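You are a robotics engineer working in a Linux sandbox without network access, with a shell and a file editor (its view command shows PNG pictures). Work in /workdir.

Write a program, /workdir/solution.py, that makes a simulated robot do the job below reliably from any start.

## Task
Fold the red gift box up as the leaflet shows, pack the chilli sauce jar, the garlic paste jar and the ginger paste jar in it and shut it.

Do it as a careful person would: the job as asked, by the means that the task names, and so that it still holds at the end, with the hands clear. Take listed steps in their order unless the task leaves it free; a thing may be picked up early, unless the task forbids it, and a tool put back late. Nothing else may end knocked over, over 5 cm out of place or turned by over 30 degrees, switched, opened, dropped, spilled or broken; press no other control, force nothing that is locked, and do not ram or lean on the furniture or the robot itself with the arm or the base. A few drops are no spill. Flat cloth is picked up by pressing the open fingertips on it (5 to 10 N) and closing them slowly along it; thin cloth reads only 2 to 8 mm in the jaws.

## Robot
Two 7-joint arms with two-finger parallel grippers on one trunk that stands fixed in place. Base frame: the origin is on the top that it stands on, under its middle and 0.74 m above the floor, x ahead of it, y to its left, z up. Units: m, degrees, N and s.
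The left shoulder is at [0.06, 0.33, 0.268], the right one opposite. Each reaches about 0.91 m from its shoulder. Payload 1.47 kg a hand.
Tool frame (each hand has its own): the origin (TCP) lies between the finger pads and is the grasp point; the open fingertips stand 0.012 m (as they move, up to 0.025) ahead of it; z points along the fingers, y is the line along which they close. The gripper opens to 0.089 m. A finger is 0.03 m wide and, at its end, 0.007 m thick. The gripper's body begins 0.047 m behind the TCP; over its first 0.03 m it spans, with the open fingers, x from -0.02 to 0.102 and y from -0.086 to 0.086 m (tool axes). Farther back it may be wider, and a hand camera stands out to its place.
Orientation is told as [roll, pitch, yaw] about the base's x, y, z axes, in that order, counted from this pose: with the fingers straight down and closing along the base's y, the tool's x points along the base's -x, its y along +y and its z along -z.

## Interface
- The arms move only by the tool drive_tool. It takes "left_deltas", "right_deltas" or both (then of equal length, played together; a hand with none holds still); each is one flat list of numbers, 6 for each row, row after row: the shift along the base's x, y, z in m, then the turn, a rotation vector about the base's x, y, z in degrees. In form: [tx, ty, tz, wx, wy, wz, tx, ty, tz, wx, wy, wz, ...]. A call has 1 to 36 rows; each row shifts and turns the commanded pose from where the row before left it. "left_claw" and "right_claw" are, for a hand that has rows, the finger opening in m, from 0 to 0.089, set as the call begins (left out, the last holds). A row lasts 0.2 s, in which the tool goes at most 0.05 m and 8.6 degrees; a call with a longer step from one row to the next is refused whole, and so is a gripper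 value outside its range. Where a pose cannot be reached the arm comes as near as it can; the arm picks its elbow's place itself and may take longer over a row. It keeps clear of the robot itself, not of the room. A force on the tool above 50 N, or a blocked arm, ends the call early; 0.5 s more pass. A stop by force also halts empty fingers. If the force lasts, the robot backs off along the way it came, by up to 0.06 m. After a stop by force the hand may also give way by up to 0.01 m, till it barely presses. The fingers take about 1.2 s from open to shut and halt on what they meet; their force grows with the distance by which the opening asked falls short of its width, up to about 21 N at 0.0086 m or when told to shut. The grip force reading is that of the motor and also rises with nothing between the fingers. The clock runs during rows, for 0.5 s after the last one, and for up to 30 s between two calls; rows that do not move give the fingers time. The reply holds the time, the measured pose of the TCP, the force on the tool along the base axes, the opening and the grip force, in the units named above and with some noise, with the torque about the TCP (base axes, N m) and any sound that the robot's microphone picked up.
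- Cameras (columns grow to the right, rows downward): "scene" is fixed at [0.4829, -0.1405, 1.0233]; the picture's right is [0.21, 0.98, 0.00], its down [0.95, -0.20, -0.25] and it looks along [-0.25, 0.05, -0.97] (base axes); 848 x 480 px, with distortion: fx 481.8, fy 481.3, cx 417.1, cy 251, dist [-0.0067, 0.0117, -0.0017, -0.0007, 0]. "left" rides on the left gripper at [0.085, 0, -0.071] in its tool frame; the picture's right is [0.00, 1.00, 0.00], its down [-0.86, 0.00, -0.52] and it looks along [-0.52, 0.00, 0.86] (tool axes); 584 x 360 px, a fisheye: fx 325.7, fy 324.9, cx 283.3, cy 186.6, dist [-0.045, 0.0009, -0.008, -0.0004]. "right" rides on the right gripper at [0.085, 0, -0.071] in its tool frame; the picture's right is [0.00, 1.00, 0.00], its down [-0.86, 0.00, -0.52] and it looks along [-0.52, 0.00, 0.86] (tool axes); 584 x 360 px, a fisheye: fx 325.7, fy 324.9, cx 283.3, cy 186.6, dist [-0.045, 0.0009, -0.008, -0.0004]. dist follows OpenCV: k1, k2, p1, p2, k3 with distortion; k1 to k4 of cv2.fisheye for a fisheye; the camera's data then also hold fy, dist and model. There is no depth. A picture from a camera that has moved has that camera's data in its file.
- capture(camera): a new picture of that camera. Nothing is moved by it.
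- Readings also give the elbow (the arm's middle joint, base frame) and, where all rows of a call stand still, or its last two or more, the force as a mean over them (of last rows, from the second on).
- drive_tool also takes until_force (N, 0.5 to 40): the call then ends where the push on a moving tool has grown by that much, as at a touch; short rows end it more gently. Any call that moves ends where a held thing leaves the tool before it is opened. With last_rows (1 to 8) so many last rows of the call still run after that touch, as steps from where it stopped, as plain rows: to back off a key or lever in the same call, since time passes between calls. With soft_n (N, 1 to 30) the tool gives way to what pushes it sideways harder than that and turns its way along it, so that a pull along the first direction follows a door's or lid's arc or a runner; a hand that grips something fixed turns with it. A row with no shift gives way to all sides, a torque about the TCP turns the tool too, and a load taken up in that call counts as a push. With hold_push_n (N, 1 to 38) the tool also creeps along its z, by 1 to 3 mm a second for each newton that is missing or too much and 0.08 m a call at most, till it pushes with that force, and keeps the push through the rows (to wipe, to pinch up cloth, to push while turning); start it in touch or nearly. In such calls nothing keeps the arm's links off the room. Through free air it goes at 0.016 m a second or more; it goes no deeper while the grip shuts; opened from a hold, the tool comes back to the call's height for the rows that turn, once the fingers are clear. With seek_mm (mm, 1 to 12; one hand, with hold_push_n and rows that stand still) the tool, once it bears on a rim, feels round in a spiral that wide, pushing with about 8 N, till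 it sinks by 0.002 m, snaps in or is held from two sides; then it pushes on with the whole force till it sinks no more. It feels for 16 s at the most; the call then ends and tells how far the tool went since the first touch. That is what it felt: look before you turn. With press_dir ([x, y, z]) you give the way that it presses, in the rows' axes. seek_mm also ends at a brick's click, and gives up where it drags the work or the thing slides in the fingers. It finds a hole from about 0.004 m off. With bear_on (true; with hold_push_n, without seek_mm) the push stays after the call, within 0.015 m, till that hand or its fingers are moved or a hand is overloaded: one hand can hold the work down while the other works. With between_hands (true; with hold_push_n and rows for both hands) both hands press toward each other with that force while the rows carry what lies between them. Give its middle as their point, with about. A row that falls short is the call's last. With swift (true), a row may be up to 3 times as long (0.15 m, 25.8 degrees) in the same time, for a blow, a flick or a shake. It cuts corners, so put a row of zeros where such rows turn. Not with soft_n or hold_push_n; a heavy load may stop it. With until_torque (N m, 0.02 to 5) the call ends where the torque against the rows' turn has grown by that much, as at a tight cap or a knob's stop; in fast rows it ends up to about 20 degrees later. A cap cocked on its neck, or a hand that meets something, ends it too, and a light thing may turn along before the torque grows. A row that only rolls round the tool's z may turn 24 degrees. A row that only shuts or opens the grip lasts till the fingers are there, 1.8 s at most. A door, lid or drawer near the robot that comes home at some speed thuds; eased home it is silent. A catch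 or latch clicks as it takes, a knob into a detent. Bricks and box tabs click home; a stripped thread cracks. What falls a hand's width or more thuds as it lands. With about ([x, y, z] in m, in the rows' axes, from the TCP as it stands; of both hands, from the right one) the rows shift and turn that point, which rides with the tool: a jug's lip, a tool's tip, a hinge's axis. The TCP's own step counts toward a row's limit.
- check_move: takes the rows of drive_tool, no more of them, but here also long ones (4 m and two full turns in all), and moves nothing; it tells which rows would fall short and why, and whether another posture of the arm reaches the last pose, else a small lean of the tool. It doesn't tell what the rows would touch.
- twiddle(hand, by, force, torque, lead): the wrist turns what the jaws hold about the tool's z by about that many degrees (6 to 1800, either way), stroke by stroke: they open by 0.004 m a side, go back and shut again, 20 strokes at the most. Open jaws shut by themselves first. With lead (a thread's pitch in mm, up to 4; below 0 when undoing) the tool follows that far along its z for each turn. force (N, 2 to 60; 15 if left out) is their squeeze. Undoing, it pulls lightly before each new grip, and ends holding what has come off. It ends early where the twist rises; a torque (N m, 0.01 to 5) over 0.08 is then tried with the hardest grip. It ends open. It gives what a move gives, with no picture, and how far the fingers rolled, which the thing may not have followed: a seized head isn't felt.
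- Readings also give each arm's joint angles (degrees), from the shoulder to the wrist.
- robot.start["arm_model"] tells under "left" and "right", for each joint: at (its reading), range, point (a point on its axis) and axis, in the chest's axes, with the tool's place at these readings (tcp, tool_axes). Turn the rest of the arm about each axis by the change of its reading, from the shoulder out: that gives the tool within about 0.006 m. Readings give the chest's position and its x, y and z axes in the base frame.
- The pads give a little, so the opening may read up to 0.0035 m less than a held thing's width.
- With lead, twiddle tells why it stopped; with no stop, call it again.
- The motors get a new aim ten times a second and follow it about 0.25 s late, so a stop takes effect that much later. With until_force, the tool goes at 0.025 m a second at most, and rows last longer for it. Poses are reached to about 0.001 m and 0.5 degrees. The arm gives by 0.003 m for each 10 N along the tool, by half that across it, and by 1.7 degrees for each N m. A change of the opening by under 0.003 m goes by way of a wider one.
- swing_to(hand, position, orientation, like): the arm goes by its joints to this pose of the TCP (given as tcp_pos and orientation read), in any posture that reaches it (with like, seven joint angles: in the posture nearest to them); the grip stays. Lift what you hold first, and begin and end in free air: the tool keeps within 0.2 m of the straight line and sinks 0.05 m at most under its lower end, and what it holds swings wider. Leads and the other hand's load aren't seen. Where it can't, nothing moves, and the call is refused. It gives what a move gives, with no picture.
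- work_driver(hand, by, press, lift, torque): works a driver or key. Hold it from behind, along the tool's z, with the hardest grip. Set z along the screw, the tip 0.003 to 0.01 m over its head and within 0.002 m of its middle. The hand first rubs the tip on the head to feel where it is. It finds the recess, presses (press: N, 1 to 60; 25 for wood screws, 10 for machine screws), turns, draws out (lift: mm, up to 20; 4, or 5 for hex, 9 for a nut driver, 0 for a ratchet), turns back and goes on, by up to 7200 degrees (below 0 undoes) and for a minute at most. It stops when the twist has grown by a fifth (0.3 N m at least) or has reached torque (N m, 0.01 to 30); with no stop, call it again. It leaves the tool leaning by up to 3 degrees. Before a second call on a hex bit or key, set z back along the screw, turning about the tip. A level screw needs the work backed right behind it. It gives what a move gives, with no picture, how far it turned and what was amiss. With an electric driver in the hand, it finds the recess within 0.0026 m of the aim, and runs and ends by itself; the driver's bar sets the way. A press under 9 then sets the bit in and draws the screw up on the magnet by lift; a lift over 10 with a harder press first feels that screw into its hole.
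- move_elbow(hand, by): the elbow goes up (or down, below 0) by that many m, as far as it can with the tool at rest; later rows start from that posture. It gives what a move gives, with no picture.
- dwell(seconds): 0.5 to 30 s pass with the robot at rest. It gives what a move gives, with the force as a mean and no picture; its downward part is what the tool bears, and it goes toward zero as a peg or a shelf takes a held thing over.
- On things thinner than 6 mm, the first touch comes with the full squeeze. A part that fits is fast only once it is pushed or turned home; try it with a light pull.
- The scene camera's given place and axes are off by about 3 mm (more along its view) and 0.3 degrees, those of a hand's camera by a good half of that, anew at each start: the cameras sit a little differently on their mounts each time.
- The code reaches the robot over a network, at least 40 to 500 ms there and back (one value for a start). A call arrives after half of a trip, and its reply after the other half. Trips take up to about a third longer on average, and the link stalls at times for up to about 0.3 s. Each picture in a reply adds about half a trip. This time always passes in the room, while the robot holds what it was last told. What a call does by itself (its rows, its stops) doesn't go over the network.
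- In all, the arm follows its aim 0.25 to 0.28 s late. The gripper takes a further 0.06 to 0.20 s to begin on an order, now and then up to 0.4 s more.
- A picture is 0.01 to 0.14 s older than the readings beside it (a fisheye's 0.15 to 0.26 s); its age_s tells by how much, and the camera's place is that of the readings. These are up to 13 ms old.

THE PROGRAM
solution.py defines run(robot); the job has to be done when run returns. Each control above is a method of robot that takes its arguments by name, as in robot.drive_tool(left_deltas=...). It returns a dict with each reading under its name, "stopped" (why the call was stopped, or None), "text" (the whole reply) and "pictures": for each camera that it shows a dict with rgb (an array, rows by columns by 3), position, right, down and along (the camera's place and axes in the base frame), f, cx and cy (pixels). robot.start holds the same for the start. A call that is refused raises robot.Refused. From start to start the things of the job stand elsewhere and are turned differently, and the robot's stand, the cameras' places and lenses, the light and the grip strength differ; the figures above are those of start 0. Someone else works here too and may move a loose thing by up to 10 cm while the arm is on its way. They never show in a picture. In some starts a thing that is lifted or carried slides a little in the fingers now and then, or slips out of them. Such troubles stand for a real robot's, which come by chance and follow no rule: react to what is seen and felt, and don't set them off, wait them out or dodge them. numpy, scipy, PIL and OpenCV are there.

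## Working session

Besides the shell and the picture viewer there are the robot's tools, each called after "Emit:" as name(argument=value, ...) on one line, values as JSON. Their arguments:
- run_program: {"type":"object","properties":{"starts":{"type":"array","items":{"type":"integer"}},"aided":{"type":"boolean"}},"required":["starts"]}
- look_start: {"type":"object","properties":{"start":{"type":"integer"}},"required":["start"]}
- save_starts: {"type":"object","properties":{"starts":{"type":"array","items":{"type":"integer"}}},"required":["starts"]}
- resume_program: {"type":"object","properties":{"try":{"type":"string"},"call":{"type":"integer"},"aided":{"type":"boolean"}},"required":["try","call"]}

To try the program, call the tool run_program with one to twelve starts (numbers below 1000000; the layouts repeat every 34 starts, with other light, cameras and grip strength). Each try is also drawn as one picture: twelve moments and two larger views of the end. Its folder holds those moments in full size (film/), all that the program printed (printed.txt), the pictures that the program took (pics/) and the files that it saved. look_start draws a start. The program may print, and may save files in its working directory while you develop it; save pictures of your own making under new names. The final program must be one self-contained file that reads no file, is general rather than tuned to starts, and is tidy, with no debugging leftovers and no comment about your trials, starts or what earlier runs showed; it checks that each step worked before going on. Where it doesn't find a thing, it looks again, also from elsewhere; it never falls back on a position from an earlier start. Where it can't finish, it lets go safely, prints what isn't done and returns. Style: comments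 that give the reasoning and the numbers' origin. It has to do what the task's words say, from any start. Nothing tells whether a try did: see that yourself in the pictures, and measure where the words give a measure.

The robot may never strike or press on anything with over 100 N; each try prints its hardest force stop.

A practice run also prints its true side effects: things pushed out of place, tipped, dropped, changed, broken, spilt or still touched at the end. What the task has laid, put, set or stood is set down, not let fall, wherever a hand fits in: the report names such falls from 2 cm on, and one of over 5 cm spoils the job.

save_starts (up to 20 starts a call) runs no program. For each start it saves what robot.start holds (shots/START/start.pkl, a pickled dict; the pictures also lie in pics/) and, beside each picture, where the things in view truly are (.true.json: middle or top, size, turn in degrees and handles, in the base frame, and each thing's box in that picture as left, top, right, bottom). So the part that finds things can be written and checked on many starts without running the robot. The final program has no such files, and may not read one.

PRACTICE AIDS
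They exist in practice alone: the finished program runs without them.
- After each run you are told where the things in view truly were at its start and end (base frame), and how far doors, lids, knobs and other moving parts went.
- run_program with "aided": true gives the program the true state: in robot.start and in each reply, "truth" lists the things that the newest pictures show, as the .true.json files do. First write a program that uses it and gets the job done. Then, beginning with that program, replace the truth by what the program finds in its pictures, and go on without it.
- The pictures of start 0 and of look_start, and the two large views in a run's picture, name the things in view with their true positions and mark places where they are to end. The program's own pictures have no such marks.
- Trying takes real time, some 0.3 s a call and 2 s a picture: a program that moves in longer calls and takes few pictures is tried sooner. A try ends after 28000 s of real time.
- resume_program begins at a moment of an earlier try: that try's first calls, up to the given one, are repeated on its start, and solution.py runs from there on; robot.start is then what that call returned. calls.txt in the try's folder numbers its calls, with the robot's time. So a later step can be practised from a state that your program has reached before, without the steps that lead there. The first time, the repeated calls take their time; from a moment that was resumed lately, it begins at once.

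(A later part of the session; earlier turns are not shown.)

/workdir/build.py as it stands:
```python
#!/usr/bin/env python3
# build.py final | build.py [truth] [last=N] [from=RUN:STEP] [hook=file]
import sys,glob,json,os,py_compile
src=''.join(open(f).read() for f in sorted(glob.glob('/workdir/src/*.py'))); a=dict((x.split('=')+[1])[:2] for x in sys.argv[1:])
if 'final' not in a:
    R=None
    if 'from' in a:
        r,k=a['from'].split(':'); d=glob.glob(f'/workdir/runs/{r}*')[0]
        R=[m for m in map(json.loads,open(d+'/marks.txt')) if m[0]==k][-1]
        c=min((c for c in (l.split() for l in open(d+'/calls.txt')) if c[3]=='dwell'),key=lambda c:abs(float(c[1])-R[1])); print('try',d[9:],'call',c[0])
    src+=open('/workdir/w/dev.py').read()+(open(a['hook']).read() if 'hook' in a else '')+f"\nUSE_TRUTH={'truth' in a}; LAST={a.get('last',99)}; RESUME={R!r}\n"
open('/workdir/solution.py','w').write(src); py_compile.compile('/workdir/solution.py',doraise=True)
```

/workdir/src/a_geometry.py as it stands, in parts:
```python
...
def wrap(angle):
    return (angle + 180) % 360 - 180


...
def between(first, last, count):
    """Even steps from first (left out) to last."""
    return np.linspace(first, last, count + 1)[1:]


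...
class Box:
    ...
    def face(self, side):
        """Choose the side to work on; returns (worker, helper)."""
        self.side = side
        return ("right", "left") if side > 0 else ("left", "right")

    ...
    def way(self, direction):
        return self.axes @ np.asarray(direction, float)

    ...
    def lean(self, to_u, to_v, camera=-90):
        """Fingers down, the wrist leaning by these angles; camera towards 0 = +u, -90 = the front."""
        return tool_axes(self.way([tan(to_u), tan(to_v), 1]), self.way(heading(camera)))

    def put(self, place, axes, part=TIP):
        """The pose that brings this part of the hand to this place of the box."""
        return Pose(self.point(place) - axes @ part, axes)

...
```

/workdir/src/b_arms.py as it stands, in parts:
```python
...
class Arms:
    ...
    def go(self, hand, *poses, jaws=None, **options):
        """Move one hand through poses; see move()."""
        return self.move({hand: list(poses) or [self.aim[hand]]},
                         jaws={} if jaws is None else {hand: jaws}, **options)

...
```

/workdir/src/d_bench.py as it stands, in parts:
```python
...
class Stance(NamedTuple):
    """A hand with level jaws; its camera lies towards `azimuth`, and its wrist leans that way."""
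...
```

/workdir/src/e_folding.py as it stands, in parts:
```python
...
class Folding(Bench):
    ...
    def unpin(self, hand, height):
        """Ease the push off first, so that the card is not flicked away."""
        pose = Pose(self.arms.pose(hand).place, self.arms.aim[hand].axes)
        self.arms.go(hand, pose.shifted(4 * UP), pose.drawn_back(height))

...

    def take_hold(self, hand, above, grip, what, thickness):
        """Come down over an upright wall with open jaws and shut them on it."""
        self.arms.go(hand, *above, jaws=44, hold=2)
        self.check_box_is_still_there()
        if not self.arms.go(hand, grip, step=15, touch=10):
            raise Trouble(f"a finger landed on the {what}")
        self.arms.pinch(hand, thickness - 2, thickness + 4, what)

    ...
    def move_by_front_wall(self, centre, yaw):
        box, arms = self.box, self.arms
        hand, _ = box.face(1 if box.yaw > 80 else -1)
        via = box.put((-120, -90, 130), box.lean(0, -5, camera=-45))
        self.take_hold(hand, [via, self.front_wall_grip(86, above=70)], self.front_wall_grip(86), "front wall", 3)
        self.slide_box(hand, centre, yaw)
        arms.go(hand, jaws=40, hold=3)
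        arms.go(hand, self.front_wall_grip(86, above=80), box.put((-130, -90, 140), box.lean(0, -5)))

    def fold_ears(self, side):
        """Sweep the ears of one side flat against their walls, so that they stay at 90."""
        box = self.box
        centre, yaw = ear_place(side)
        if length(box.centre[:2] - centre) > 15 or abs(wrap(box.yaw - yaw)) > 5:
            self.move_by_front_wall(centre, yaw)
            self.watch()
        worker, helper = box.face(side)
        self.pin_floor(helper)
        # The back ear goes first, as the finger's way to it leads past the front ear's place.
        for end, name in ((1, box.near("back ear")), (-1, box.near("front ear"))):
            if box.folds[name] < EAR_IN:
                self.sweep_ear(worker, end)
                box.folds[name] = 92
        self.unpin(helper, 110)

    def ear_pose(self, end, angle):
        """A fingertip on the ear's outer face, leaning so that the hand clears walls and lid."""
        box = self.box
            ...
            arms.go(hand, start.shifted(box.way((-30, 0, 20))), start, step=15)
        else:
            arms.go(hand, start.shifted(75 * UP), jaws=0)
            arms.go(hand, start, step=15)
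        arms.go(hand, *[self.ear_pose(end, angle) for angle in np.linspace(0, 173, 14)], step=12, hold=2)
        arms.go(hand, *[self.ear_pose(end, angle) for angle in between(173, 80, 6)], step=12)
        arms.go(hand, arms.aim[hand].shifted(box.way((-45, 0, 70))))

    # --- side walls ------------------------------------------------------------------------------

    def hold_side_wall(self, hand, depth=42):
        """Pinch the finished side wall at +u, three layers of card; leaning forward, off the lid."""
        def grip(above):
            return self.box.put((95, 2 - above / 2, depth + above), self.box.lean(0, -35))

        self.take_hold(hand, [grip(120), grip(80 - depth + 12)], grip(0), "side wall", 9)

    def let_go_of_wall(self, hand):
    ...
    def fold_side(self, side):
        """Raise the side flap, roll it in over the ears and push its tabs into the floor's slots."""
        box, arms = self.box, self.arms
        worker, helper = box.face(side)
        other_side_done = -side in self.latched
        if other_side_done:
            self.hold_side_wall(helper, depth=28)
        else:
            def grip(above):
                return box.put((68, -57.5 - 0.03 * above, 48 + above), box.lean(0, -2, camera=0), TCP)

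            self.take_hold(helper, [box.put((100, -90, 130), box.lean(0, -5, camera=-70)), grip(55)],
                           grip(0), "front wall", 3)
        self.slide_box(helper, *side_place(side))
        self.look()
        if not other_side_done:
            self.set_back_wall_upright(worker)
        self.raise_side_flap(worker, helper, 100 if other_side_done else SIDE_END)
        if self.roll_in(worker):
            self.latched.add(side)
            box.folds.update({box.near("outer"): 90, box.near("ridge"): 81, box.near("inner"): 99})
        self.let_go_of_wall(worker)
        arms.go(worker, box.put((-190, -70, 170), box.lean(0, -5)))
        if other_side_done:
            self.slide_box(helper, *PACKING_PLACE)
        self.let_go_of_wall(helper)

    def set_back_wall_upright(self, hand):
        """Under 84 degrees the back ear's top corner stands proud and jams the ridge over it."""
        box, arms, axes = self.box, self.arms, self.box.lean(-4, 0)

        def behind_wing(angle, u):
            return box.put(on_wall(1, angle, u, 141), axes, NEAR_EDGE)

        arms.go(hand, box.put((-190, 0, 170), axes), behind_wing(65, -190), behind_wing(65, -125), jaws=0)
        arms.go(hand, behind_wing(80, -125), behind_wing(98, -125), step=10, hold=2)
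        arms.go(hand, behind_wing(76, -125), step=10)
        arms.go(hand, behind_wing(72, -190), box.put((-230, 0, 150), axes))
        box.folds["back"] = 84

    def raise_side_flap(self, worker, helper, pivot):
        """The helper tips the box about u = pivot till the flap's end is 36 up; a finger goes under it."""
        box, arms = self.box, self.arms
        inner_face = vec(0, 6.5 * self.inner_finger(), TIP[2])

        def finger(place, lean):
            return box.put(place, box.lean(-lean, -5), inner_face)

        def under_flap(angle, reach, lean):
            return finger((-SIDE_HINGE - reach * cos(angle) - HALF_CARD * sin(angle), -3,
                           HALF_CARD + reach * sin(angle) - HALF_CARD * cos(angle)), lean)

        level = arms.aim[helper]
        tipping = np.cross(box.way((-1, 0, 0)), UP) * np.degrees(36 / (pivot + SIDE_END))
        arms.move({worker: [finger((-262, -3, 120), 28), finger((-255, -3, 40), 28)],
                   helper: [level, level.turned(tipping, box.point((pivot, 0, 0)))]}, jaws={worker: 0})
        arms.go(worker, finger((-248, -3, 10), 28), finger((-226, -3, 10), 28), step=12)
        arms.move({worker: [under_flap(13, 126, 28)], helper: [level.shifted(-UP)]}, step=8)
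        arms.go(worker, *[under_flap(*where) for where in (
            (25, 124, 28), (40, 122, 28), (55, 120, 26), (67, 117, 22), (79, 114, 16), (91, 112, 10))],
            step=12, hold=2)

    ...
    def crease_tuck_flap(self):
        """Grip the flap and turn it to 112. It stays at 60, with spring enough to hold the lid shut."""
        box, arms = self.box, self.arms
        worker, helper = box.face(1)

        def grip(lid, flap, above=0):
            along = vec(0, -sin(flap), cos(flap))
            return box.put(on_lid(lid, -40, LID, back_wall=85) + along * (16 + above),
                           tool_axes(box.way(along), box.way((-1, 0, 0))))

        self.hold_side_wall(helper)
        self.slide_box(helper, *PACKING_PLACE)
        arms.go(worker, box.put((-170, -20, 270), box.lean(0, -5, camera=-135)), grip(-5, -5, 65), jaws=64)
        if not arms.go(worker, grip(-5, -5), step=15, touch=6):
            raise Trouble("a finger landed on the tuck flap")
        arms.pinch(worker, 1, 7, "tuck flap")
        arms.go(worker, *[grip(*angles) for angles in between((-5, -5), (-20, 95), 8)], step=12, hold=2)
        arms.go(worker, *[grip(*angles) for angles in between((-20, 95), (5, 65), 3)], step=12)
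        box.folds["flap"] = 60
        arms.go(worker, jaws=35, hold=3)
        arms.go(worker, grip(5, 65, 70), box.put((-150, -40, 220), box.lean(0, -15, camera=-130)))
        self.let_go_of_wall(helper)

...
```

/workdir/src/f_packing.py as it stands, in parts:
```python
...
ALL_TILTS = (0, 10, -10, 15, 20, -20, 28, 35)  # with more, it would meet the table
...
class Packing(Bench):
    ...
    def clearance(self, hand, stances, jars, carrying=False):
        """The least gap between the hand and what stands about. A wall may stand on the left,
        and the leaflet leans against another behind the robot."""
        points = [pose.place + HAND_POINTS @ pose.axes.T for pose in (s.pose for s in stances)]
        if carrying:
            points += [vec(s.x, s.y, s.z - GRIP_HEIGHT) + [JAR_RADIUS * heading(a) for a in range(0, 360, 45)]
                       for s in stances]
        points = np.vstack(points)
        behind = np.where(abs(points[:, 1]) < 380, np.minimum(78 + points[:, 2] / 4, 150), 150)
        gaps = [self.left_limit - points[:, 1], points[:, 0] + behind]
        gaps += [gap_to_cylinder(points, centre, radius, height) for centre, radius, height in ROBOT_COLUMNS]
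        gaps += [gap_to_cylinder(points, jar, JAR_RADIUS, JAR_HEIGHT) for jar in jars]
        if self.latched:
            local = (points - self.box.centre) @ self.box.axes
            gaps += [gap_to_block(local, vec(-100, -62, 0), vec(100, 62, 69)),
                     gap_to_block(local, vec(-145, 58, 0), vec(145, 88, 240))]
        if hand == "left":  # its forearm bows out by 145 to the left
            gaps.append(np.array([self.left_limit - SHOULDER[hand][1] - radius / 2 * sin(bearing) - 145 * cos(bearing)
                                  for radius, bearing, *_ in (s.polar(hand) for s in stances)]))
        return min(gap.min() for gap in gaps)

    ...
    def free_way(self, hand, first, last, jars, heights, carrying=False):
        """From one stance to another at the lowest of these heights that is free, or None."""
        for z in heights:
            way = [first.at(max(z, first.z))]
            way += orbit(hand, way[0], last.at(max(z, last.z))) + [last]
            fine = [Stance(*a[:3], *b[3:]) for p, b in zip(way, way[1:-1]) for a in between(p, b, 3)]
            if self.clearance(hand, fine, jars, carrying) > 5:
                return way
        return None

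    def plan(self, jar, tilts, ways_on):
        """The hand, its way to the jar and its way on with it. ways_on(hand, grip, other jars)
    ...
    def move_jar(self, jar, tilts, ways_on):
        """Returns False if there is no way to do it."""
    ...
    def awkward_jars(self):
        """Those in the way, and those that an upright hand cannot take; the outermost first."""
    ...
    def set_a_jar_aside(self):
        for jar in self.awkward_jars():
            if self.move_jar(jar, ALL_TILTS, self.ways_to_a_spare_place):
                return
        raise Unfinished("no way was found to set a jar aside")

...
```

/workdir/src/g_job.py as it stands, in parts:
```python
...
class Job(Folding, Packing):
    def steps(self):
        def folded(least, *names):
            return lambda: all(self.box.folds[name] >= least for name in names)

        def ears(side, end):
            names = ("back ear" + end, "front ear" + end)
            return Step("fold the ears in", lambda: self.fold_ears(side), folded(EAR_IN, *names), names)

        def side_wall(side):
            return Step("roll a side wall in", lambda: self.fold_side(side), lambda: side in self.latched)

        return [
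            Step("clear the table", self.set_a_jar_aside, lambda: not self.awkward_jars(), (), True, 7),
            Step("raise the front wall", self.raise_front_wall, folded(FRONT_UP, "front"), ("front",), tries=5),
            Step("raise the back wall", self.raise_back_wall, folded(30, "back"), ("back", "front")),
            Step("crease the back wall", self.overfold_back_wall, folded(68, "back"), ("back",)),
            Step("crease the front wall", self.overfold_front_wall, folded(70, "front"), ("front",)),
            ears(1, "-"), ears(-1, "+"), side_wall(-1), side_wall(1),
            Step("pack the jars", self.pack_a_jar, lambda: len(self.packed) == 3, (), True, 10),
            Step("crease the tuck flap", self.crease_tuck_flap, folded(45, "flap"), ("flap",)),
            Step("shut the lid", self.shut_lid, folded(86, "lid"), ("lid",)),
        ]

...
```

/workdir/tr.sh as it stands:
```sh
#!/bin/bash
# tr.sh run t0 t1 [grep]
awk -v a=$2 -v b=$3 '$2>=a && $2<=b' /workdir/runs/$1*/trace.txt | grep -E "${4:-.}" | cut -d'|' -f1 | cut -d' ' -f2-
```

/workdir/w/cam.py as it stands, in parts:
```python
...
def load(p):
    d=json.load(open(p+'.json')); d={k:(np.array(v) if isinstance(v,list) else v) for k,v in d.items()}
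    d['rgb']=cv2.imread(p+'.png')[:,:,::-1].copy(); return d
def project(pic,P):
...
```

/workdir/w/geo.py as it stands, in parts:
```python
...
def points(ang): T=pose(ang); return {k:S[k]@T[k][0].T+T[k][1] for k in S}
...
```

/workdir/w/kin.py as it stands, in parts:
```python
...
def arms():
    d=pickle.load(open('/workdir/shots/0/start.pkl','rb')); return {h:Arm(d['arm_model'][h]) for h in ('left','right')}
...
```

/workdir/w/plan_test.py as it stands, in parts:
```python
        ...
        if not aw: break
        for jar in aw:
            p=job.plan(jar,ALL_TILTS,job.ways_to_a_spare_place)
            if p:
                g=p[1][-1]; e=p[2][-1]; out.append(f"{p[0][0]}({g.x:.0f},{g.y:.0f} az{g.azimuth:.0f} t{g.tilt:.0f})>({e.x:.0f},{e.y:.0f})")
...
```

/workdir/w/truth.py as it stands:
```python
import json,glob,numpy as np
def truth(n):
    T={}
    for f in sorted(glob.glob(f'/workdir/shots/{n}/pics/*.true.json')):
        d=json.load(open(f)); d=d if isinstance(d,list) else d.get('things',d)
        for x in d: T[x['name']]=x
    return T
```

```bash
cd /workdir && python3 - <<'E'
p='src/f_packing.py'; s=open(p).read()
s=s.replace("if self.clearance(hand, fine, jars, carrying) > 5:","if self.clearance(hand, fine, jars, carrying) > 3:")
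s=s.replace("np.minimum(78 + points[:, 2] / 4, 150)","np.minimum(80 + points[:, 2] / 3, 150)")
s=s.replace('''            fine = [Stance(*a[:3], *b[3:]) for p, b in zip(way, way[1:-1]) for a in between(p, b, 3)]
''','''            fine = [Stance(*s) for a, b in zip(way, way[1:-1])
                    for s in between(a._replace(azimuth=b.azimuth + wrap(a.azimuth - b.azimuth)), b, 3)]
''')
s=s.replace('''        for jar in self.awkward_jars():
            if self.move_jar(jar, ALL_TILTS, self.ways_to_a_spare_place):
                return
        raise''','''        for more_room in (0, 100):  # a jar behind the left arm cannot be reached within the cautious limit
            self.left_limit += more_room
            moved = any(self.move_jar(jar, ALL_TILTS, self.ways_to_a_spare_place) for jar in self.awkward_jars())
            self.left_limit -= more_room
            if moved:
                return
        raise''')
open(p,'w').write(s)
p='w/plan_test.py'; s=open(p).read()
s=s.replace("        for jar in aw:\n            p=job.plan(jar,ALL_TILTS,job.ways_to_a_spare_place)\n","        for more,jar in [(m,j) for m in (0,100) for j in aw]:\n            job.left_limit+=more; p=job.plan(jar,ALL_TILTS,job.ways_to_a_spare_place); job.left_limit-=more\n            if p and more: out.append('MORE')\n")
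open(p,'w').write(s)
E
python3 w/plan_test.py | grep -E "^(14|19|21) |FAIL|MORE"; ./build.py truth from=053_start12:7
```

```text
14 l(9,-91 az285 t20)>(195,440) MORE l(-13,450 az90 t20)>(268,485) Plt0 Plt0 Plt10 0.5s
19 r(64,-205 az75 t28)>(268,-345) l(-5,228 az285 t20)>(268,345) Plt10 Prt10 Plt10 0.3s
21 l(264,411 az15 t10)>(268,485) r(199,-318 az0 t20)>(268,-345) Plt0 Prt10 Plt0 0.3s
try runs/053_start12 call 247
```

Emit:
resume_program(try="runs/053_start12", call=247, aided=true)

```text
start 12: the program ran to its end; ended at 791 s after 203 calls; force stops 0; side effects: none; picture: runs/054_start12/film.png
truly, at the start (base frame, m): red gift box middle [0.219, -0.043, 0.002], turned 60.0 degrees; chilli sauce jar middle [0.256, 0.339, 0.02], turned 80.0 degrees; red gift box inside top [0.215, -0.041, 0.003], turned 60.0 degrees; garlic paste jar middle [0.296, 0.213, 0.02], turned -113.0 degrees; ginger paste jar middle [0.28, -0.372, 0.02], turned -31.0 degrees; red gift box right inner wall middle [0.32, 0.132, 0.002], turned to 0.0 degrees (shut 90.0, open 0.0); red gift box right wall top middle [0.302, 0.101, 0.002], turned to 0.0 degrees (shut 90.0, open 0.0); red gift box right outer wall middle [0.284, 0.07, 0.002], turned to -0.0 degrees (shut 90.0, open 0.0); red gift box front wall middle [0.295, -0.088, 0.002], turned to 0.0 degrees (shut 90.0, open 0.0); red gift box right front ear middle [0.355, 0.017, 0.002], turned to -0.0 degrees (shut 90.0, open 0.0); red gift box right back ear middle [0.203, 0.105, 0.002], turned to 0.0 degrees (shut 90.0, open 0.0); red gift box left front ear middle [0.234, -0.191, 0.002], turned to -0.0 degrees (shut 90.0, open 0.0); red gift box right lid wing middle [0.122, 0.142, 0.002], turned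 to 0.0 degrees (shut 90.0, open 0.0); red gift box left outer wall middle [0.153, -0.156, 0.002], turned to -0.0 degrees (shut 90.0, open 0.0); red gift box back wall middle [0.141, 0.002, 0.002], turned to -0.0 degrees (shut 90.0, open 0.0); red gift box left wall top middle [0.135, -0.187, 0.002], turned to 0.0 degrees (shut 90.0, open 0.0)
truly, at the end (base frame, m): red gift box middle [0.252, -0.001, 0.002], turned 89.0 degrees; chilli sauce jar middle [0.263, 0.051, 0.023], turned -77.0 degrees; red gift box inside top [0.248, -0.001, 0.003], turned 89.0 degrees; garlic paste jar middle [0.26, -0.053, 0.023], turned -145.0 degrees; ginger paste jar middle [0.261, -0.003, 0.023], turned 75.0 degrees; red gift box right wall top middle [0.253, 0.094, 0.067], turned to 81.5 degrees (shut 90.0, open 0.0); red gift box left wall top middle [0.251, -0.097, 0.067], turned to 81.5 degrees (shut 90.0, open 0.0); red gift box right lid wing middle [0.182, 0.11, 0.121], turned to 1.3 degrees (shut 90.0, open 0.0); red gift box left front ear middle [0.286, -0.097, 0.035], turned to 89.5 degrees (shut 90.0, open 0.0); red gift box right front ear middle [0.287, 0.093, 0.035], turned to 89.5 degrees (shut 90.0, open 0.0); red gift box left lid wing middle [0.179, -0.112, 0.121], turned to 1.1 degrees (shut 90.0, open 0.0); red gift box right outer wall middle [0.253, 0.097, 0.034], turned to 89.6 degrees (shut 90.0, open 0.0); red gift box right inner wall middle [0.253, 0.09, 0.036], turned to 97.8 degrees (shut 90.0, open 0.0); red gift box left outer wall middle [0.251, -0.1, 0.034], turned to 89.6 degrees (shut 90.0, open 0.0); red gift box left inner wall middle [0.251, -0.093, 0.036], turned to 97.8 degrees (shut 90.0, open 0.0); red gift box tuck flap middle [0.167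, -0.001, 0.203], turned to -0.9 degrees (shut 90.0, open 0.0)
truly, parts that move: red gift box right inner wall turns from 90 (shut) to 0 (open) degrees: 0 at the start, 0 to 108.9 on the way, 97.8 at the end; red gift box right wall top turns from 90 (shut) to 0 (open) degrees: 0 at the start, -0.5 to 93.6 on the way, 81.5 at the end; red gift box right outer wall turns from 90 (shut) to 0 (open) degrees: -0 at the start, -0.3 to 90.4 on the way, 89.6 at the end; red gift box front wall turns from 90 (shut) to 0 (open) degrees: 0 at the start, -5.7 to 147.1 on the way, 85.2 at the end; red gift box right front ear turns from 90 (shut) to 0 (open) degrees: -0 at the start, -27.9 to 172 on the way, 89.5 at the end; red gift box right back ear turns from 90 (shut) to 0 (open) degrees: 0 at the start, -29.9 to 166.5 on the way, 89.5 at the end; red gift box left front ear turns from 90 (shut) to 0 (open) degrees: -0 at the start, -27.9 to 170.8 on the way, 89.5 at the end; red gift box right lid wing turns from 90 (shut) to 0 (open) degrees: 0 at the start, 0 to 11 on the way, 1.3 at the end
  ** heard: click, click 521.5
[538s] 7 roll a side wall in: box 247,-23,78 be-=88 f=88 fe+=90 fe-=90 i+=98 o+=90 r+=81 ey0.44
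  ** heard: click, click 598.0
[616s] 8 roll a side wall in: box 255,-1,90 f=88 fe-=90 i+=98 i-=98 o+=90 o-=90 r+=82 r-=82 ey0.33
[730s] 9 pack the jars: box 252,-1,89 f=85 fe+=90 fe-=90 i+=98 i-=98 o+=90 o-=90 r+=82 r-=82 ey0.35
  jars [] [[51, -10], [-52, -9], [-2, -9]]
crease the tuck flap: a finger landed on the side wall
crease the tuck flap: a finger landed on the side wall
crease the tuck flap: a finger landed on the side wall
crease the tuck flap: a finger landed on the side wall
[790s] FAILED at 10: it did not work in several tries: box 252,-1,89 fe+=90 fe-=90 i+=98 i-=98 o+=90 o-=90 r+=82 r-=82 ey0.34
calls 203 cpu 2
```

```bash
cd /workdir; ./tr.sh 054_start12 725 750 | cut -c1-170; ./tr.sh 054_start12 450 620 | awk '{split($0,a,"ey"); split(a[2],b,","); if (b[1]+0>385) print}' | cut -c1-150
```

```text
727 leave_jar<move_jar L*384,150,256 F-0,1,-0 w55.6 R 388,-314,256 F-1,0,0 w55.5 ey335,-346  
730 stand_back<watch L*384,150,256 F0,0,-0 w55.6 R*385,-150,254 F0,0,0 w55.5 ey336,-325  
732 mark<<module> L 384,150,256 F0,-0,-0 w55.6 R 385,-150,254 F0,-0,-0 w55.5 ey336,-325  
734 take_hold<hold_side_wall L*290,92,112 F0,-0,-0 w43.6 R 385,-150,254 F0,0,-0 w55.5 ey280,-325  
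738 take_hold<hold_side_wall L*269,93,71 F0,0,2 w43.6 R 385,-150,254 F0,0,-0 w55.5 ey274,-325 stopped in row 4 (left hand): the force on the tool changed  
740 get_clear<<module> L*270,93,72 F0,0,-0 w43.6 R 385,-150,254 F0,0,-0 w55.5 ey273,-325  
743 get_clear<<module> L*321,93,144 F-0,-0,1 w43.6 R 385,-150,254 F-1,-1,-0 w55.5 ey279,-325  
744 get_clear<<module> L*321,94,170 F0,0,-0 w43.6 R 385,-150,254 F0,0,-1 w55.5 ey286,-325  
746 stand_back<watch L*385,152,254 F0,0,-0 w43.6 R*385,-150,254 F0,-0,-0 w55.5 ey334,-325  
749 take_hold<hold_side_wall L*289,93,112 F0,-0,-1 w43.6 R 385,-150,254 F0,-0,0 w55.5 ey282,-325  
470 set_back_wall_upright<fold_side L*146,128,151 F-0,-0,1 w0.0 R 290,-98,46 F-0,-1,-0 w2.7 ey444,-292  
475 set_back_wall_upright<fold_side L*171,123,160 F0,0,-1 w0.0 R 290,-98,46 F-0,-0,1 w2.9 ey416,-291  
```

```bash
cd /workdir && python3 - <<'E'
p='src/e_folding.py'; s=open(p).read()
s=s.replace('''    def hold_side_wall(self, hand, depth=42):
        """Pinch the finished side wall at +u, three layers of card; leaning forward, off the lid."""
        def grip(above):
            return self.box.put((95, 2 - above / 2, depth + above), self.box.lean(0, -35))

        self.take_hold(hand, [grip(120), grip(80 - depth + 12)], grip(0), "side wall", 9)
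''','''    def hold_side_wall(self, hand, v, z):
        """Pinch the finished side wall at +u, three layers of card; leaning forward, off the lid."""
        def grip(above):
            return self.box.put((95, v - above / 2, z + above), self.box.lean(0, -35))

        self.take_hold(hand, [grip(120), grip(92 - z)], grip(0), "side wall", 9, jaws=36)
''')
s=s.replace("self.hold_side_wall(helper, depth=28)","self.hold_side_wall(helper, v=2, z=28)")
s=s.replace("        self.hold_side_wall(helper)\n","        self.hold_side_wall(helper, v=20, z=50)  # behind and above the jars\n")
s=s.replace("def take_hold(self, hand, above, grip, what, thickness):","def take_hold(self, hand, above, grip, what, thickness, jaws=44):").replace("self.arms.go(hand, *above, jaws=44, hold=2)","self.arms.go(hand, *above, jaws=jaws, hold=2)")
s=s.replace('''        if not other_side_done:
            self.set_back_wall_upright(worker)
''','')
s=s.replace('''                box.folds[name] = 92
        self.unpin(helper, 110)
''','''                box.folds[name] = 92
        if worker == "right":
            self.set_back_wall_upright(worker)
        self.unpin(helper, 110)
''')
s=s.replace("hand, _ = box.face(1 if box.yaw > 80 else -1)","hand, _ = box.face(1)")
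a=s.index("    def set_back_wall_upright"); b=s.index("    def raise_side_flap")
blk=s[a:b]; s=s[:a]+s[b:]
c=s.index("    # --- side walls ---"); s=s[:c]+blk+s[c:]
open(p,'w').write(s)
p='src/g_job.py'; s=open(p).read()
s=s.replace('ears(1, "-"), ears(-1, "+"),','ears(-1, "+"), ears(1, "-"),')
open(p,'w').write(s)
E
./build.py truth from=054_start12:10
```

```text
try runs/054_start12 call 402
```

Emit:
resume_program(try="runs/054_start12", call=402, aided=true)

```text
start 12: the program ran to its end; ended at 846 s after 65 calls; force stops 0; side effects: none; picture: runs/055_start12/film.png
truly, at the start (base frame, m): red gift box middle [0.219, -0.043, 0.002], turned 60.0 degrees; chilli sauce jar middle [0.256, 0.339, 0.02], turned 80.0 degrees; red gift box inside top [0.215, -0.041, 0.003], turned 60.0 degrees; garlic paste jar middle [0.296, 0.213, 0.02], turned -113.0 degrees; ginger paste jar middle [0.28, -0.372, 0.02], turned -31.0 degrees; red gift box right inner wall middle [0.32, 0.132, 0.002], turned to 0.0 degrees (shut 90.0, open 0.0); red gift box right wall top middle [0.302, 0.101, 0.002], turned to 0.0 degrees (shut 90.0, open 0.0); red gift box right outer wall middle [0.284, 0.07, 0.002], turned to -0.0 degrees (shut 90.0, open 0.0); red gift box front wall middle [0.295, -0.088, 0.002], turned to 0.0 degrees (shut 90.0, open 0.0); red gift box right front ear middle [0.355, 0.017, 0.002], turned to -0.0 degrees (shut 90.0, open 0.0); red gift box right back ear middle [0.203, 0.105, 0.002], turned to 0.0 degrees (shut 90.0, open 0.0); red gift box left front ear middle [0.234, -0.191, 0.002], turned to -0.0 degrees (shut 90.0, open 0.0); red gift box right lid wing middle [0.122, 0.142, 0.002], turned to 0.0 degrees (shut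 90.0, open 0.0); red gift box left outer wall middle [0.153, -0.156, 0.002], turned to -0.0 degrees (shut 90.0, open 0.0); red gift box back wall middle [0.141, 0.002, 0.002], turned to -0.0 degrees (shut 90.0, open 0.0); red gift box left wall top middle [0.135, -0.187, 0.002], turned to 0.0 degrees (shut 90.0, open 0.0)
truly, at the end (base frame, m): garlic paste jar middle [0.292, 0.193, 0.02], turned -146.0 degrees; red gift box right wall top middle [0.247, 0.096, 0.067], turned to 81.2 degrees (shut 90.0, open 0.0); red gift box left wall top middle [0.245, -0.095, 0.067], turned to 87.6 degrees (shut 90.0, open 0.0); red gift box right front ear middle [0.281, 0.095, 0.034], turned to 89.5 degrees (shut 90.0, open 0.0); red gift box left front ear middle [0.279, -0.095, 0.034], turned to 89.5 degrees (shut 90.0, open 0.0); red gift box right lid wing middle [0.246, 0.088, 0.04], turned to 89.1 degrees (shut 90.0, open 0.0); red gift box left lid wing middle [0.244, -0.087, 0.04], turned to 89.1 degrees (shut 90.0, open 0.0); red gift box right outer wall middle [0.247, 0.099, 0.034], turned to 89.6 degrees (shut 90.0, open 0.0); red gift box right inner wall middle [0.247, 0.092, 0.036], turned to 98.1 degrees (shut 90.0, open 0.0); red gift box left outer wall middle [0.245, -0.098, 0.034], turned to 89.6 degrees (shut 90.0, open 0.0); red gift box left inner wall middle [0.245, -0.091, 0.035], turned to 91.7 degrees (shut 90.0, open 0.0); red gift box front wall middle [0.305, 0.0, 0.034], turned to 86.0 degrees (shut 90.0, open 0.0); red gift box lid middle [0.246, 0.0, 0.064], turned to 91.1 degrees (shut 90.0, open 0.0); red gift box tuck flap middle [0.3, 0.0, 0.033], turned to 88.5 degrees (shut 90.0, open 0.0); red gift box back wall middle [0.19, 0.001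, 0.034], turned to 91.2 degrees (shut 90.0, open 0.0)
truly, parts that move: red gift box right inner wall turns from 90 (shut) to 0 (open) degrees: 0 at the start, 0 to 108.9 on the way, 98.1 at the end; red gift box right wall top turns from 90 (shut) to 0 (open) degrees: 0 at the start, -0.3 to 93.6 on the way, 81.2 at the end; red gift box right outer wall turns from 90 (shut) to 0 (open) degrees: -0 at the start, -0 to 90.4 on the way, 89.6 at the end; red gift box front wall turns from 90 (shut) to 0 (open) degrees: 0 at the start, 0 to 90.8 on the way, 86 at the end; red gift box right front ear turns from 90 (shut) to 0 (open) degrees: -0 at the start, -0 to 90.9 on the way, 89.5 at the end; red gift box right back ear turns from 90 (shut) to 0 (open) degrees: 0 at the start, 0 to 90.3 on the way, 89.5 at the end; red gift box left front ear turns from 90 (shut) to 0 (open) degrees: -0 at the start, -0 to 90.1 on the way, 89.5 at the end; red gift box right lid wing turns from 90 (shut) to 0 (open) degrees: 0 at the start, 0 to 91.9 on the way, 89.1 at the end
crease the tuck flap: the left hand fell 196 mm short
[781s] 10 crease the tuck flap: box 256,0,90 tf=59 fe+=90 fe-=90 i+=98 i-=91 o+=90 o-=90 r+=81 r-=88 ey0.34
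[845s] 11 shut the lid: box 246,0,89 b=91 tf=88 f=86 fe+=90 fe-=90 i+=98 i-=92 l=91 o+=90 o-=90 r+=81 r-=88 w+=89 w-=89 ey0.43
calls 65 cpu 1
```

```bash
cd /workdir && ./tr.sh 055_start12 725 785 | cut -c1-190; tail -3 runs/054_start12/calls.txt | cut -c1-150; sed -n 400,406p runs/055_start12/calls.txt | cut -c1-150
```

```text
733 mark<<module> L 414,342,286 F0,0,-0 w55.8 R 384,-149,254 F0,-0,0 w55.5 ey342,-329  
736 take_hold<hold_side_wall L*297,286,143 F0,0,-1 w36.1 R 384,-149,254 F0,-0,-0 w55.5 ey330,-329  
737 get_clear<<module> L*298,285,145 F-0,-0,-0 w36.1 R 384,-149,254 F0,0,0 w55.5 ey335,-329  
740 get_clear<<module> L*350,287,216 F-1,0,0 w36.1 R 384,-149,254 F-1,0,1 w55.5 ey326,-329  
741 get_clear<<module> L*350,287,216 F0,-0,0 w36.1 R 384,-149,254 F0,-0,0 w55.5 ey326,-329  
743 stand_back<watch L*385,150,256 F0,-1,0 w36.1 R*384,-149,254 F0,-0,-0 w55.5 ey326,-329  
746 take_hold<hold_side_wall L*267,94,112 F-0,-0,0 w36.1 R 384,-149,254 F-0,0,-0 w55.5 ey290,-329  
750 take_hold<hold_side_wall L*246,95,69 F-0,0,-0 w36.1 R 384,-149,254 F1,-1,0 w55.5 ey281,-329  
753 pinch<take_hold L*246,95,69 F-0,0,0 w9.8 R 384,-149,254 F0,0,0 w55.5 ey281,-329  
754 slide_box<crease_tuck_flap L*249,95,69 F-2,0,1 w9.8 R 384,-149,254 F1,-2,0 w55.5 ey288,-329  
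757 crease_tuck_flap<<module> L 249,95,69 F0,-1,0 w9.8 R*174,-40,280 F-0,1,1 w64.3 ey288,-345  
761 crease_tuck_flap<<module> L 249,95,69 F-0,1,0 w9.8 R*179,-39,214 F0,-0,0 w64.3 ey288,-338  
764 pinch<crease_tuck_flap L 249,95,69 F-0,0,1 w9.8 R*179,-39,215 F0,0,0 w3.1 ey288,-342  
768 crease_tuck_flap<<module> L 248,95,69 F-2,-0,1 w9.8 R*196,-39,167 F2,-0,3 w3.1 ey288,-287  
770 crease_tuck_flap<<module> L 249,95,69 F-1,0,-1 w9.8 R*238,-40,192 F0,1,1 w3.1 ey283,-292  
772 crease_tuck_flap<<module> L 249,95,69 F0,-0,0 w9.8 R*238,-40,192 F-0,0,0 w34.7 ey282,-292  
775 crease_tuck_flap<<module> L 249,95,69 F1,-0,0 w9.8 R*299,-149,243 F0,-0,1 w34.7 ey282,-299  
778 let_go_of_wall<crease_tuck_flap L*249,95,69 F0,0,0 w31.4 R 300,-149,243 F0,0,-0 w34.7 ey282,-299  
779 let_go_of_wall<crease_tuck_flap L*298,94,140 F0,-1,0 w31.4 R 299,-149,243 F0,0,-0 w34.7 ey291,-299  
781 stand_back<watch L*387,149,256 F1,0,0 w31.4 R*384,-149,255 F0,0,-0 w34.7 ey323,-308  
783 mark<<module> L 387,149,256 F0,0,-0 w31.4 R 384,-149,255 F-0,0,0 w34.7 ey323,-308  
448 790.2 s capture
449 790.5 s capture
450 790.8 s capture
400 730.3 s capture
401 730.6 s capture
402 731.9 s dwell
403 733.1 s dwell
404 735.6 s drive_tool
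405 737.3 s drive_tool
406 739.9 s drive_tool
```

View /workdir/runs/055_start12/film.png

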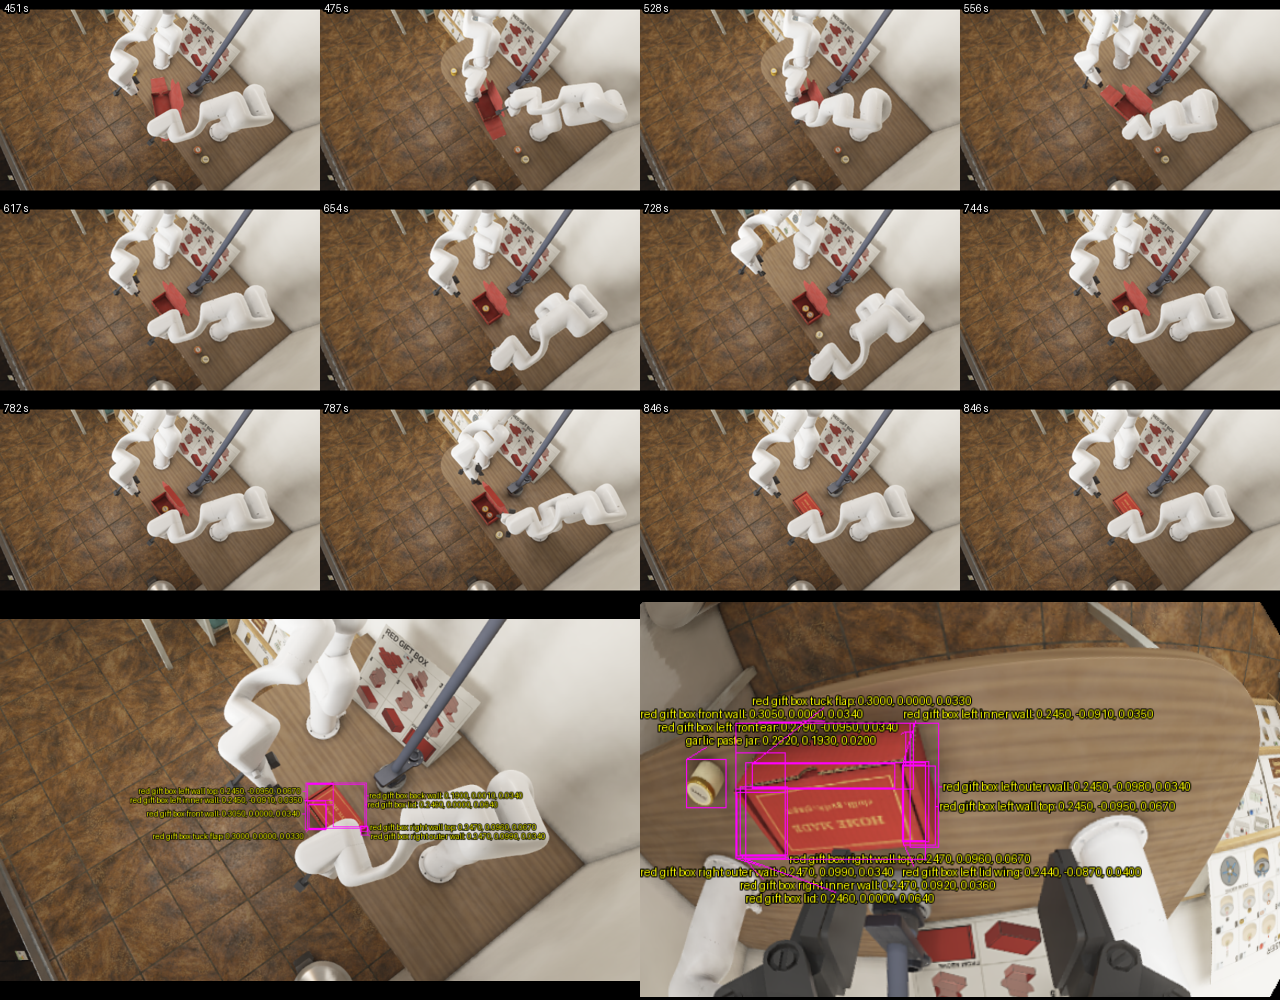

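```bash
cd /workdir; cat w/cam.py; ls runs/053_start12/pics | head -12; ls runs/053_start12/pics | wc -l; cat runs/053_start12/pics/$(ls runs/053_start12/pics | grep json | head -1); ls runs/054_start12/pics | wc -l; python3 - <<'E'
import pickle
def looks(d):
    out=[]
    with open(d+'/looks.pkl','rb') as f:
        while 1:
            try: out.append(pickle.load(f))
            except EOFError: return out
for r in ('053_start12','054_start12'):
    L=looks('/workdir/runs/'+r); print(len(L),[(l['tag'],round(l['t']),len(l['shots'])) for l in L])
E
```

```text
import numpy as np, cv2, json
def load(p):
    d=json.load(open(p+'.json')); d={k:(np.array(v) if isinstance(v,list) else v) for k,v in d.items()}
    d['rgb']=cv2.imread(p+'.png')[:,:,::-1].copy(); return d
def project(pic,P):
    P=np.asarray(P,float)-pic['position']
    x,y,z=P@pic['right'],P@pic['down'],P@pic['along']
    k=pic['dist']
    if pic['model']=='fisheye':
        r=np.hypot(x,y)+1e-12; t=np.arctan2(r,z); t2=t*t
        s=t*(1+t2*(k[0]+t2*(k[1]+t2*(k[2]+t2*k[3]))))/r; a,b=x*s,y*s; ok=t<1.3
    else:
        ok=z>0.02; zz=np.where(ok,z,1); x,y=x/zz,y/zz; r2=x*x+y*y; s=1+r2*(k[0]+r2*(k[1]+r2*k[4]))
        a=x*s+2*k[2]*x*y+k[3]*(r2+2*x*x); b=y*s+k[2]*(r2+2*y*y)+2*k[3]*x*y; ok&=r2<2
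    return np.stack([np.where(ok,pic['cx']+pic['f']*a,-1e4),np.where(ok,pic['cy']+pic['fy']*b,-1e4)],-1)
000_left.json
000_left.png
000_right.json
000_right.png
000_scene.json
000_scene.png
005_left.json
005_left.png
006_right.json
006_right.png
007_scene.json
007_scene.png
162
{"position": [0.2642, 0.1754, 0.3956], "right": [0.0002, 1.0, -0.0], "down": [0.8568, -0.0001, 0.5157], "along": [0.5157, -0.0001, -0.8568], "f": 325.7, "cx": 283.3, "cy": 186.6, "fy": 324.9, "dist": [-0.045, 0.0009, -0.008, -0.0004], "model": "fisheye", "age_s": 0.187}114
28 [('survey', 10, 3), ('survey', 13, 3), ('survey', 19, 1), ('survey', 30, 1), ('0', 47, 1), ('0', 71, 3), ('1', 79, 3), ('1', 124, 3), ('2', 132, 3), ('2', 251, 3), ('4', 258, 3), ('4', 296, 3), ('5', 302, 3), ('5', 320, 3), ('5', 325, 3), ('5', 372, 3), ('6', 379, 3), ('6', 399, 3), ('6', 404, 3), ('6', 450, 3), ('7', 455, 3), ('7', 466, 3), ('7', 470, 3), ('7', 480, 3), ('7', 484, 3), ('7', 494, 3), ('7', 498, 3), ('7', 508, 3)]
21 [('7', 458, 3), ('7', 466, 3), ('7', 538, 3), ('8', 543, 3), ('8', 553, 3), ('8', 616, 3), ('9', 620, 3), ('9', 628, 1), ('9', 655, 3), ('9', 664, 1), ('9', 694, 3), ('9', 702, 1), ('9', 730, 3), ('10', 734, 3), ('10', 746, 3), ('10', 749, 3), ('10', 761, 3), ('10', 764, 3), ('10', 775, 3), ('10', 779, 3), ('10', 790, 3)]
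```

```bash
cd /workdir && cat > w/data.py <<'E'
import pickle,glob,json,os,sys,numpy as np,cv2
sys.path.insert(0,'/workdir/w')
from cam import load
def looks(run):
    d=glob.glob(f'/workdir/runs/{run}*')[0]; cache=d+'/index.pkl'
    out=[]
    with open(d+'/looks.pkl','rb') as f:
        while 1:
            try: out.append(pickle.load(f))
            except EOFError: break
    if not os.path.exists(cache):
        pickle.dump({(p[:-4].split('_')[-1],int(cv2.imread(p).sum())):p[:-4] for p in glob.glob(d+'/pics/*.png')},open(cache,'wb'))
    idx=pickle.load(open(cache,'rb'))
    for l in out: l['files']=[(c,idx.get((c,s))) for c,s in l['shots']]
    return out
def code():
    g={}; exec(''.join(open(f).read() for f in sorted(glob.glob('/workdir/src/*.py')))+open('/workdir/w/dev.py').read(),g); return g
def sheet(ims,cols,path='/workdir/w/v.png'):
    h=max(i.shape[0] for i in ims); w=max(i.shape[1] for i in ims)
    ims=[cv2.copyMakeBorder(i,0,h-i.shape[0],0,w-i.shape[1],cv2.BORDER_CONSTANT) for i in ims]
    while len(ims)%cols: ims.append(ims[0]*0)
    cv2.imwrite(path,np.vstack([np.hstack(ims[i:i+cols]) for i in range(0,len(ims),cols)])[:,:,::-1])
E
python3 - <<'E'
import sys; sys.path.insert(0,'/workdir/w')
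from data import *
L=looks('053_start12'); M=looks('054_start12'); N=looks('055_start12')
print(sum(f is None for l in L+M+N for c,f in l['files']))
pick=[L[0],L[7],L[9],L[11],L[19],M[5],M[12],N[-3],N[-1]]
print([(l['tag'],l['t']) for l in N])
sheet([load(l['files'][i%2][1])['rgb'] for i,l in enumerate(pick)],3)
E
```

```text
0
[('10', 742.9), ('10', 746.3), ('10', 781.3), ('11', 786.1), ('11', 845.1)]
```

View /workdir/w/v.png

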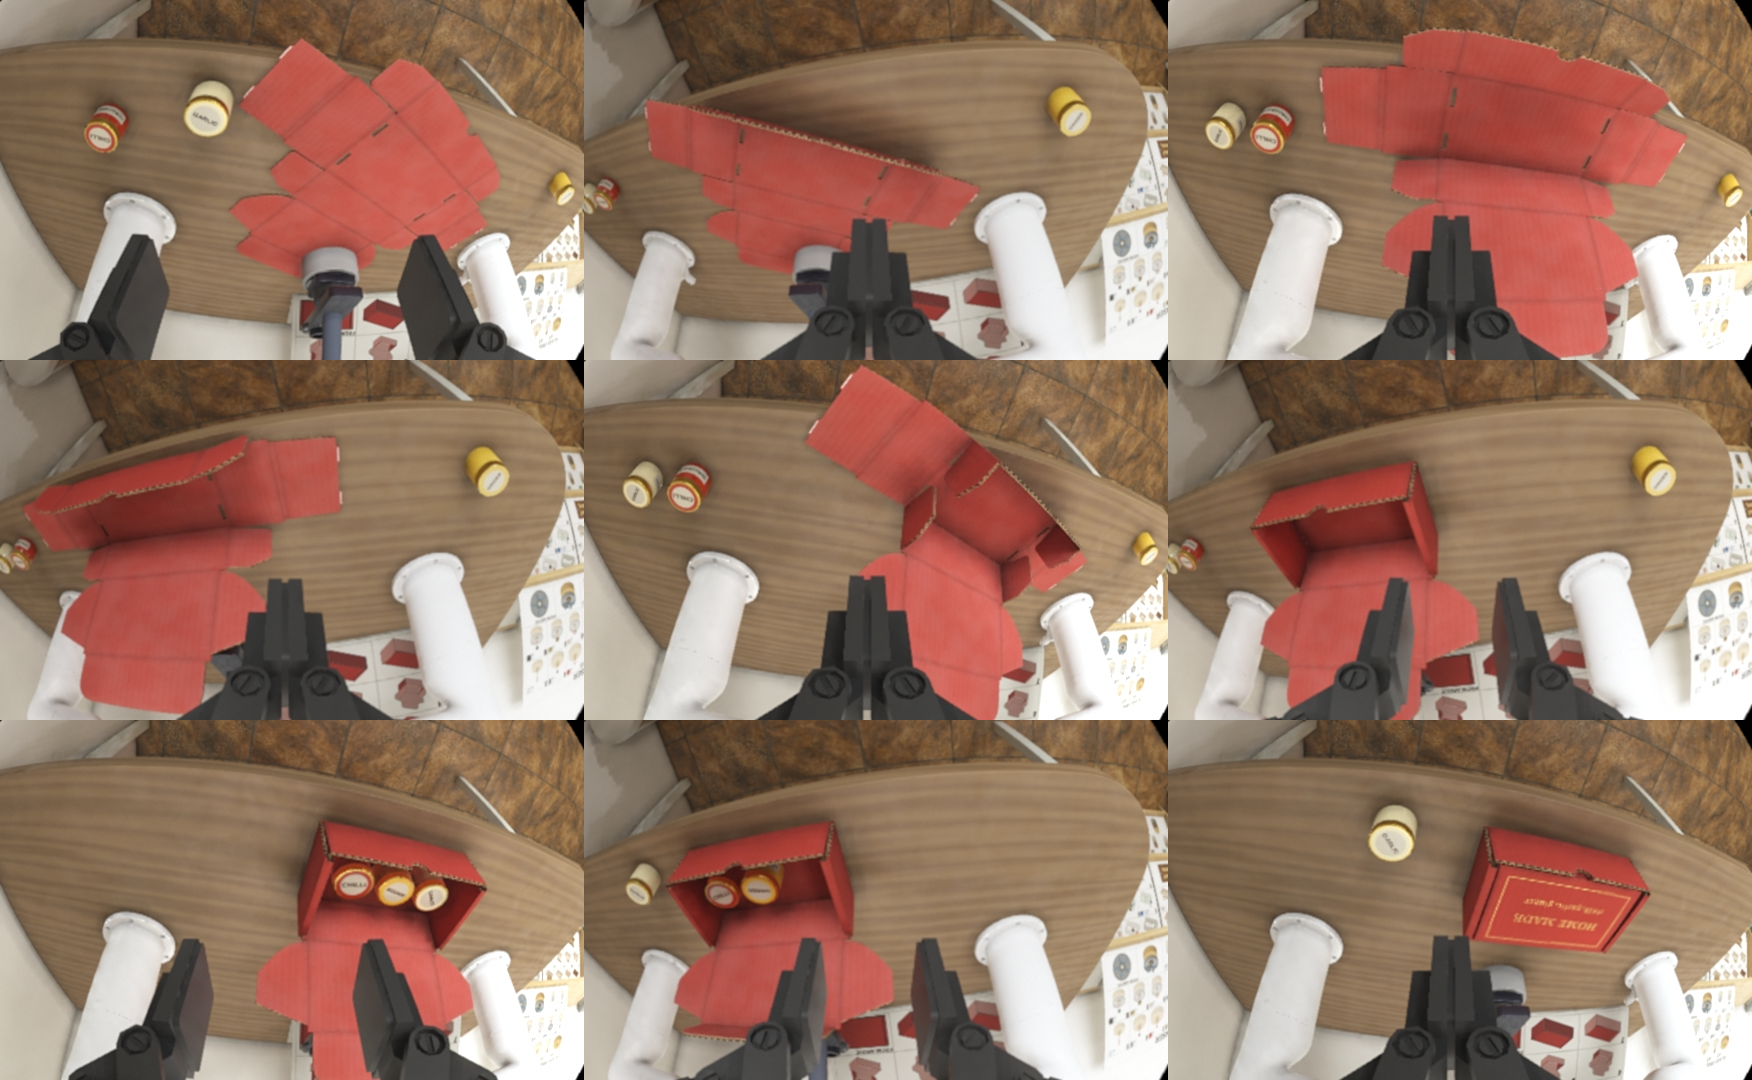

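```bash
cd /workdir && python3 - <<'E'
import sys; sys.path.insert(0,'/workdir/w')
from data import *; from cam import project
g=code()
ims=[]
for run,i,j in (('053_start0',3,0),('053_start0',9,0)):
    L=looks(run); l=L[i]; T={}
    for x in L[:i+1]: T.update(x['truth'])
    c,yaw=g['true_box'](T); pic=load(l['files'][j][1]); print(l['tag'],l['t'],c,yaw)
    S=3; U,V=np.meshgrid(np.arange(-250,250,1/S),np.arange(310,-140,-1/S)); A=g['rotation']([0,0,yaw])
    P=(c+np.stack([U,V,U*0+3],-1)@A.T)/1000; m=project(pic,P).astype(np.float32)
    im=cv2.remap(pic['rgb'],m[...,0],m[...,1],cv2.INTER_CUBIC)
    for p in g['PANELS'].values():
        q=np.array([((u+250)*S,(310-v)*S) for u,v in p.outline]); cv2.polylines(im,[np.round(q*8).astype(np.int32)],True,(0,255,255),1,cv2.LINE_AA,3)
    ims.append(im)
sheet(ims[:1],1)
E
```

```text
survey 28.4 [251.2 -58.6   0. ] 87.71226010065831
1 150.8 [251.2 -58.6   0. ] 87.71226010065831
```

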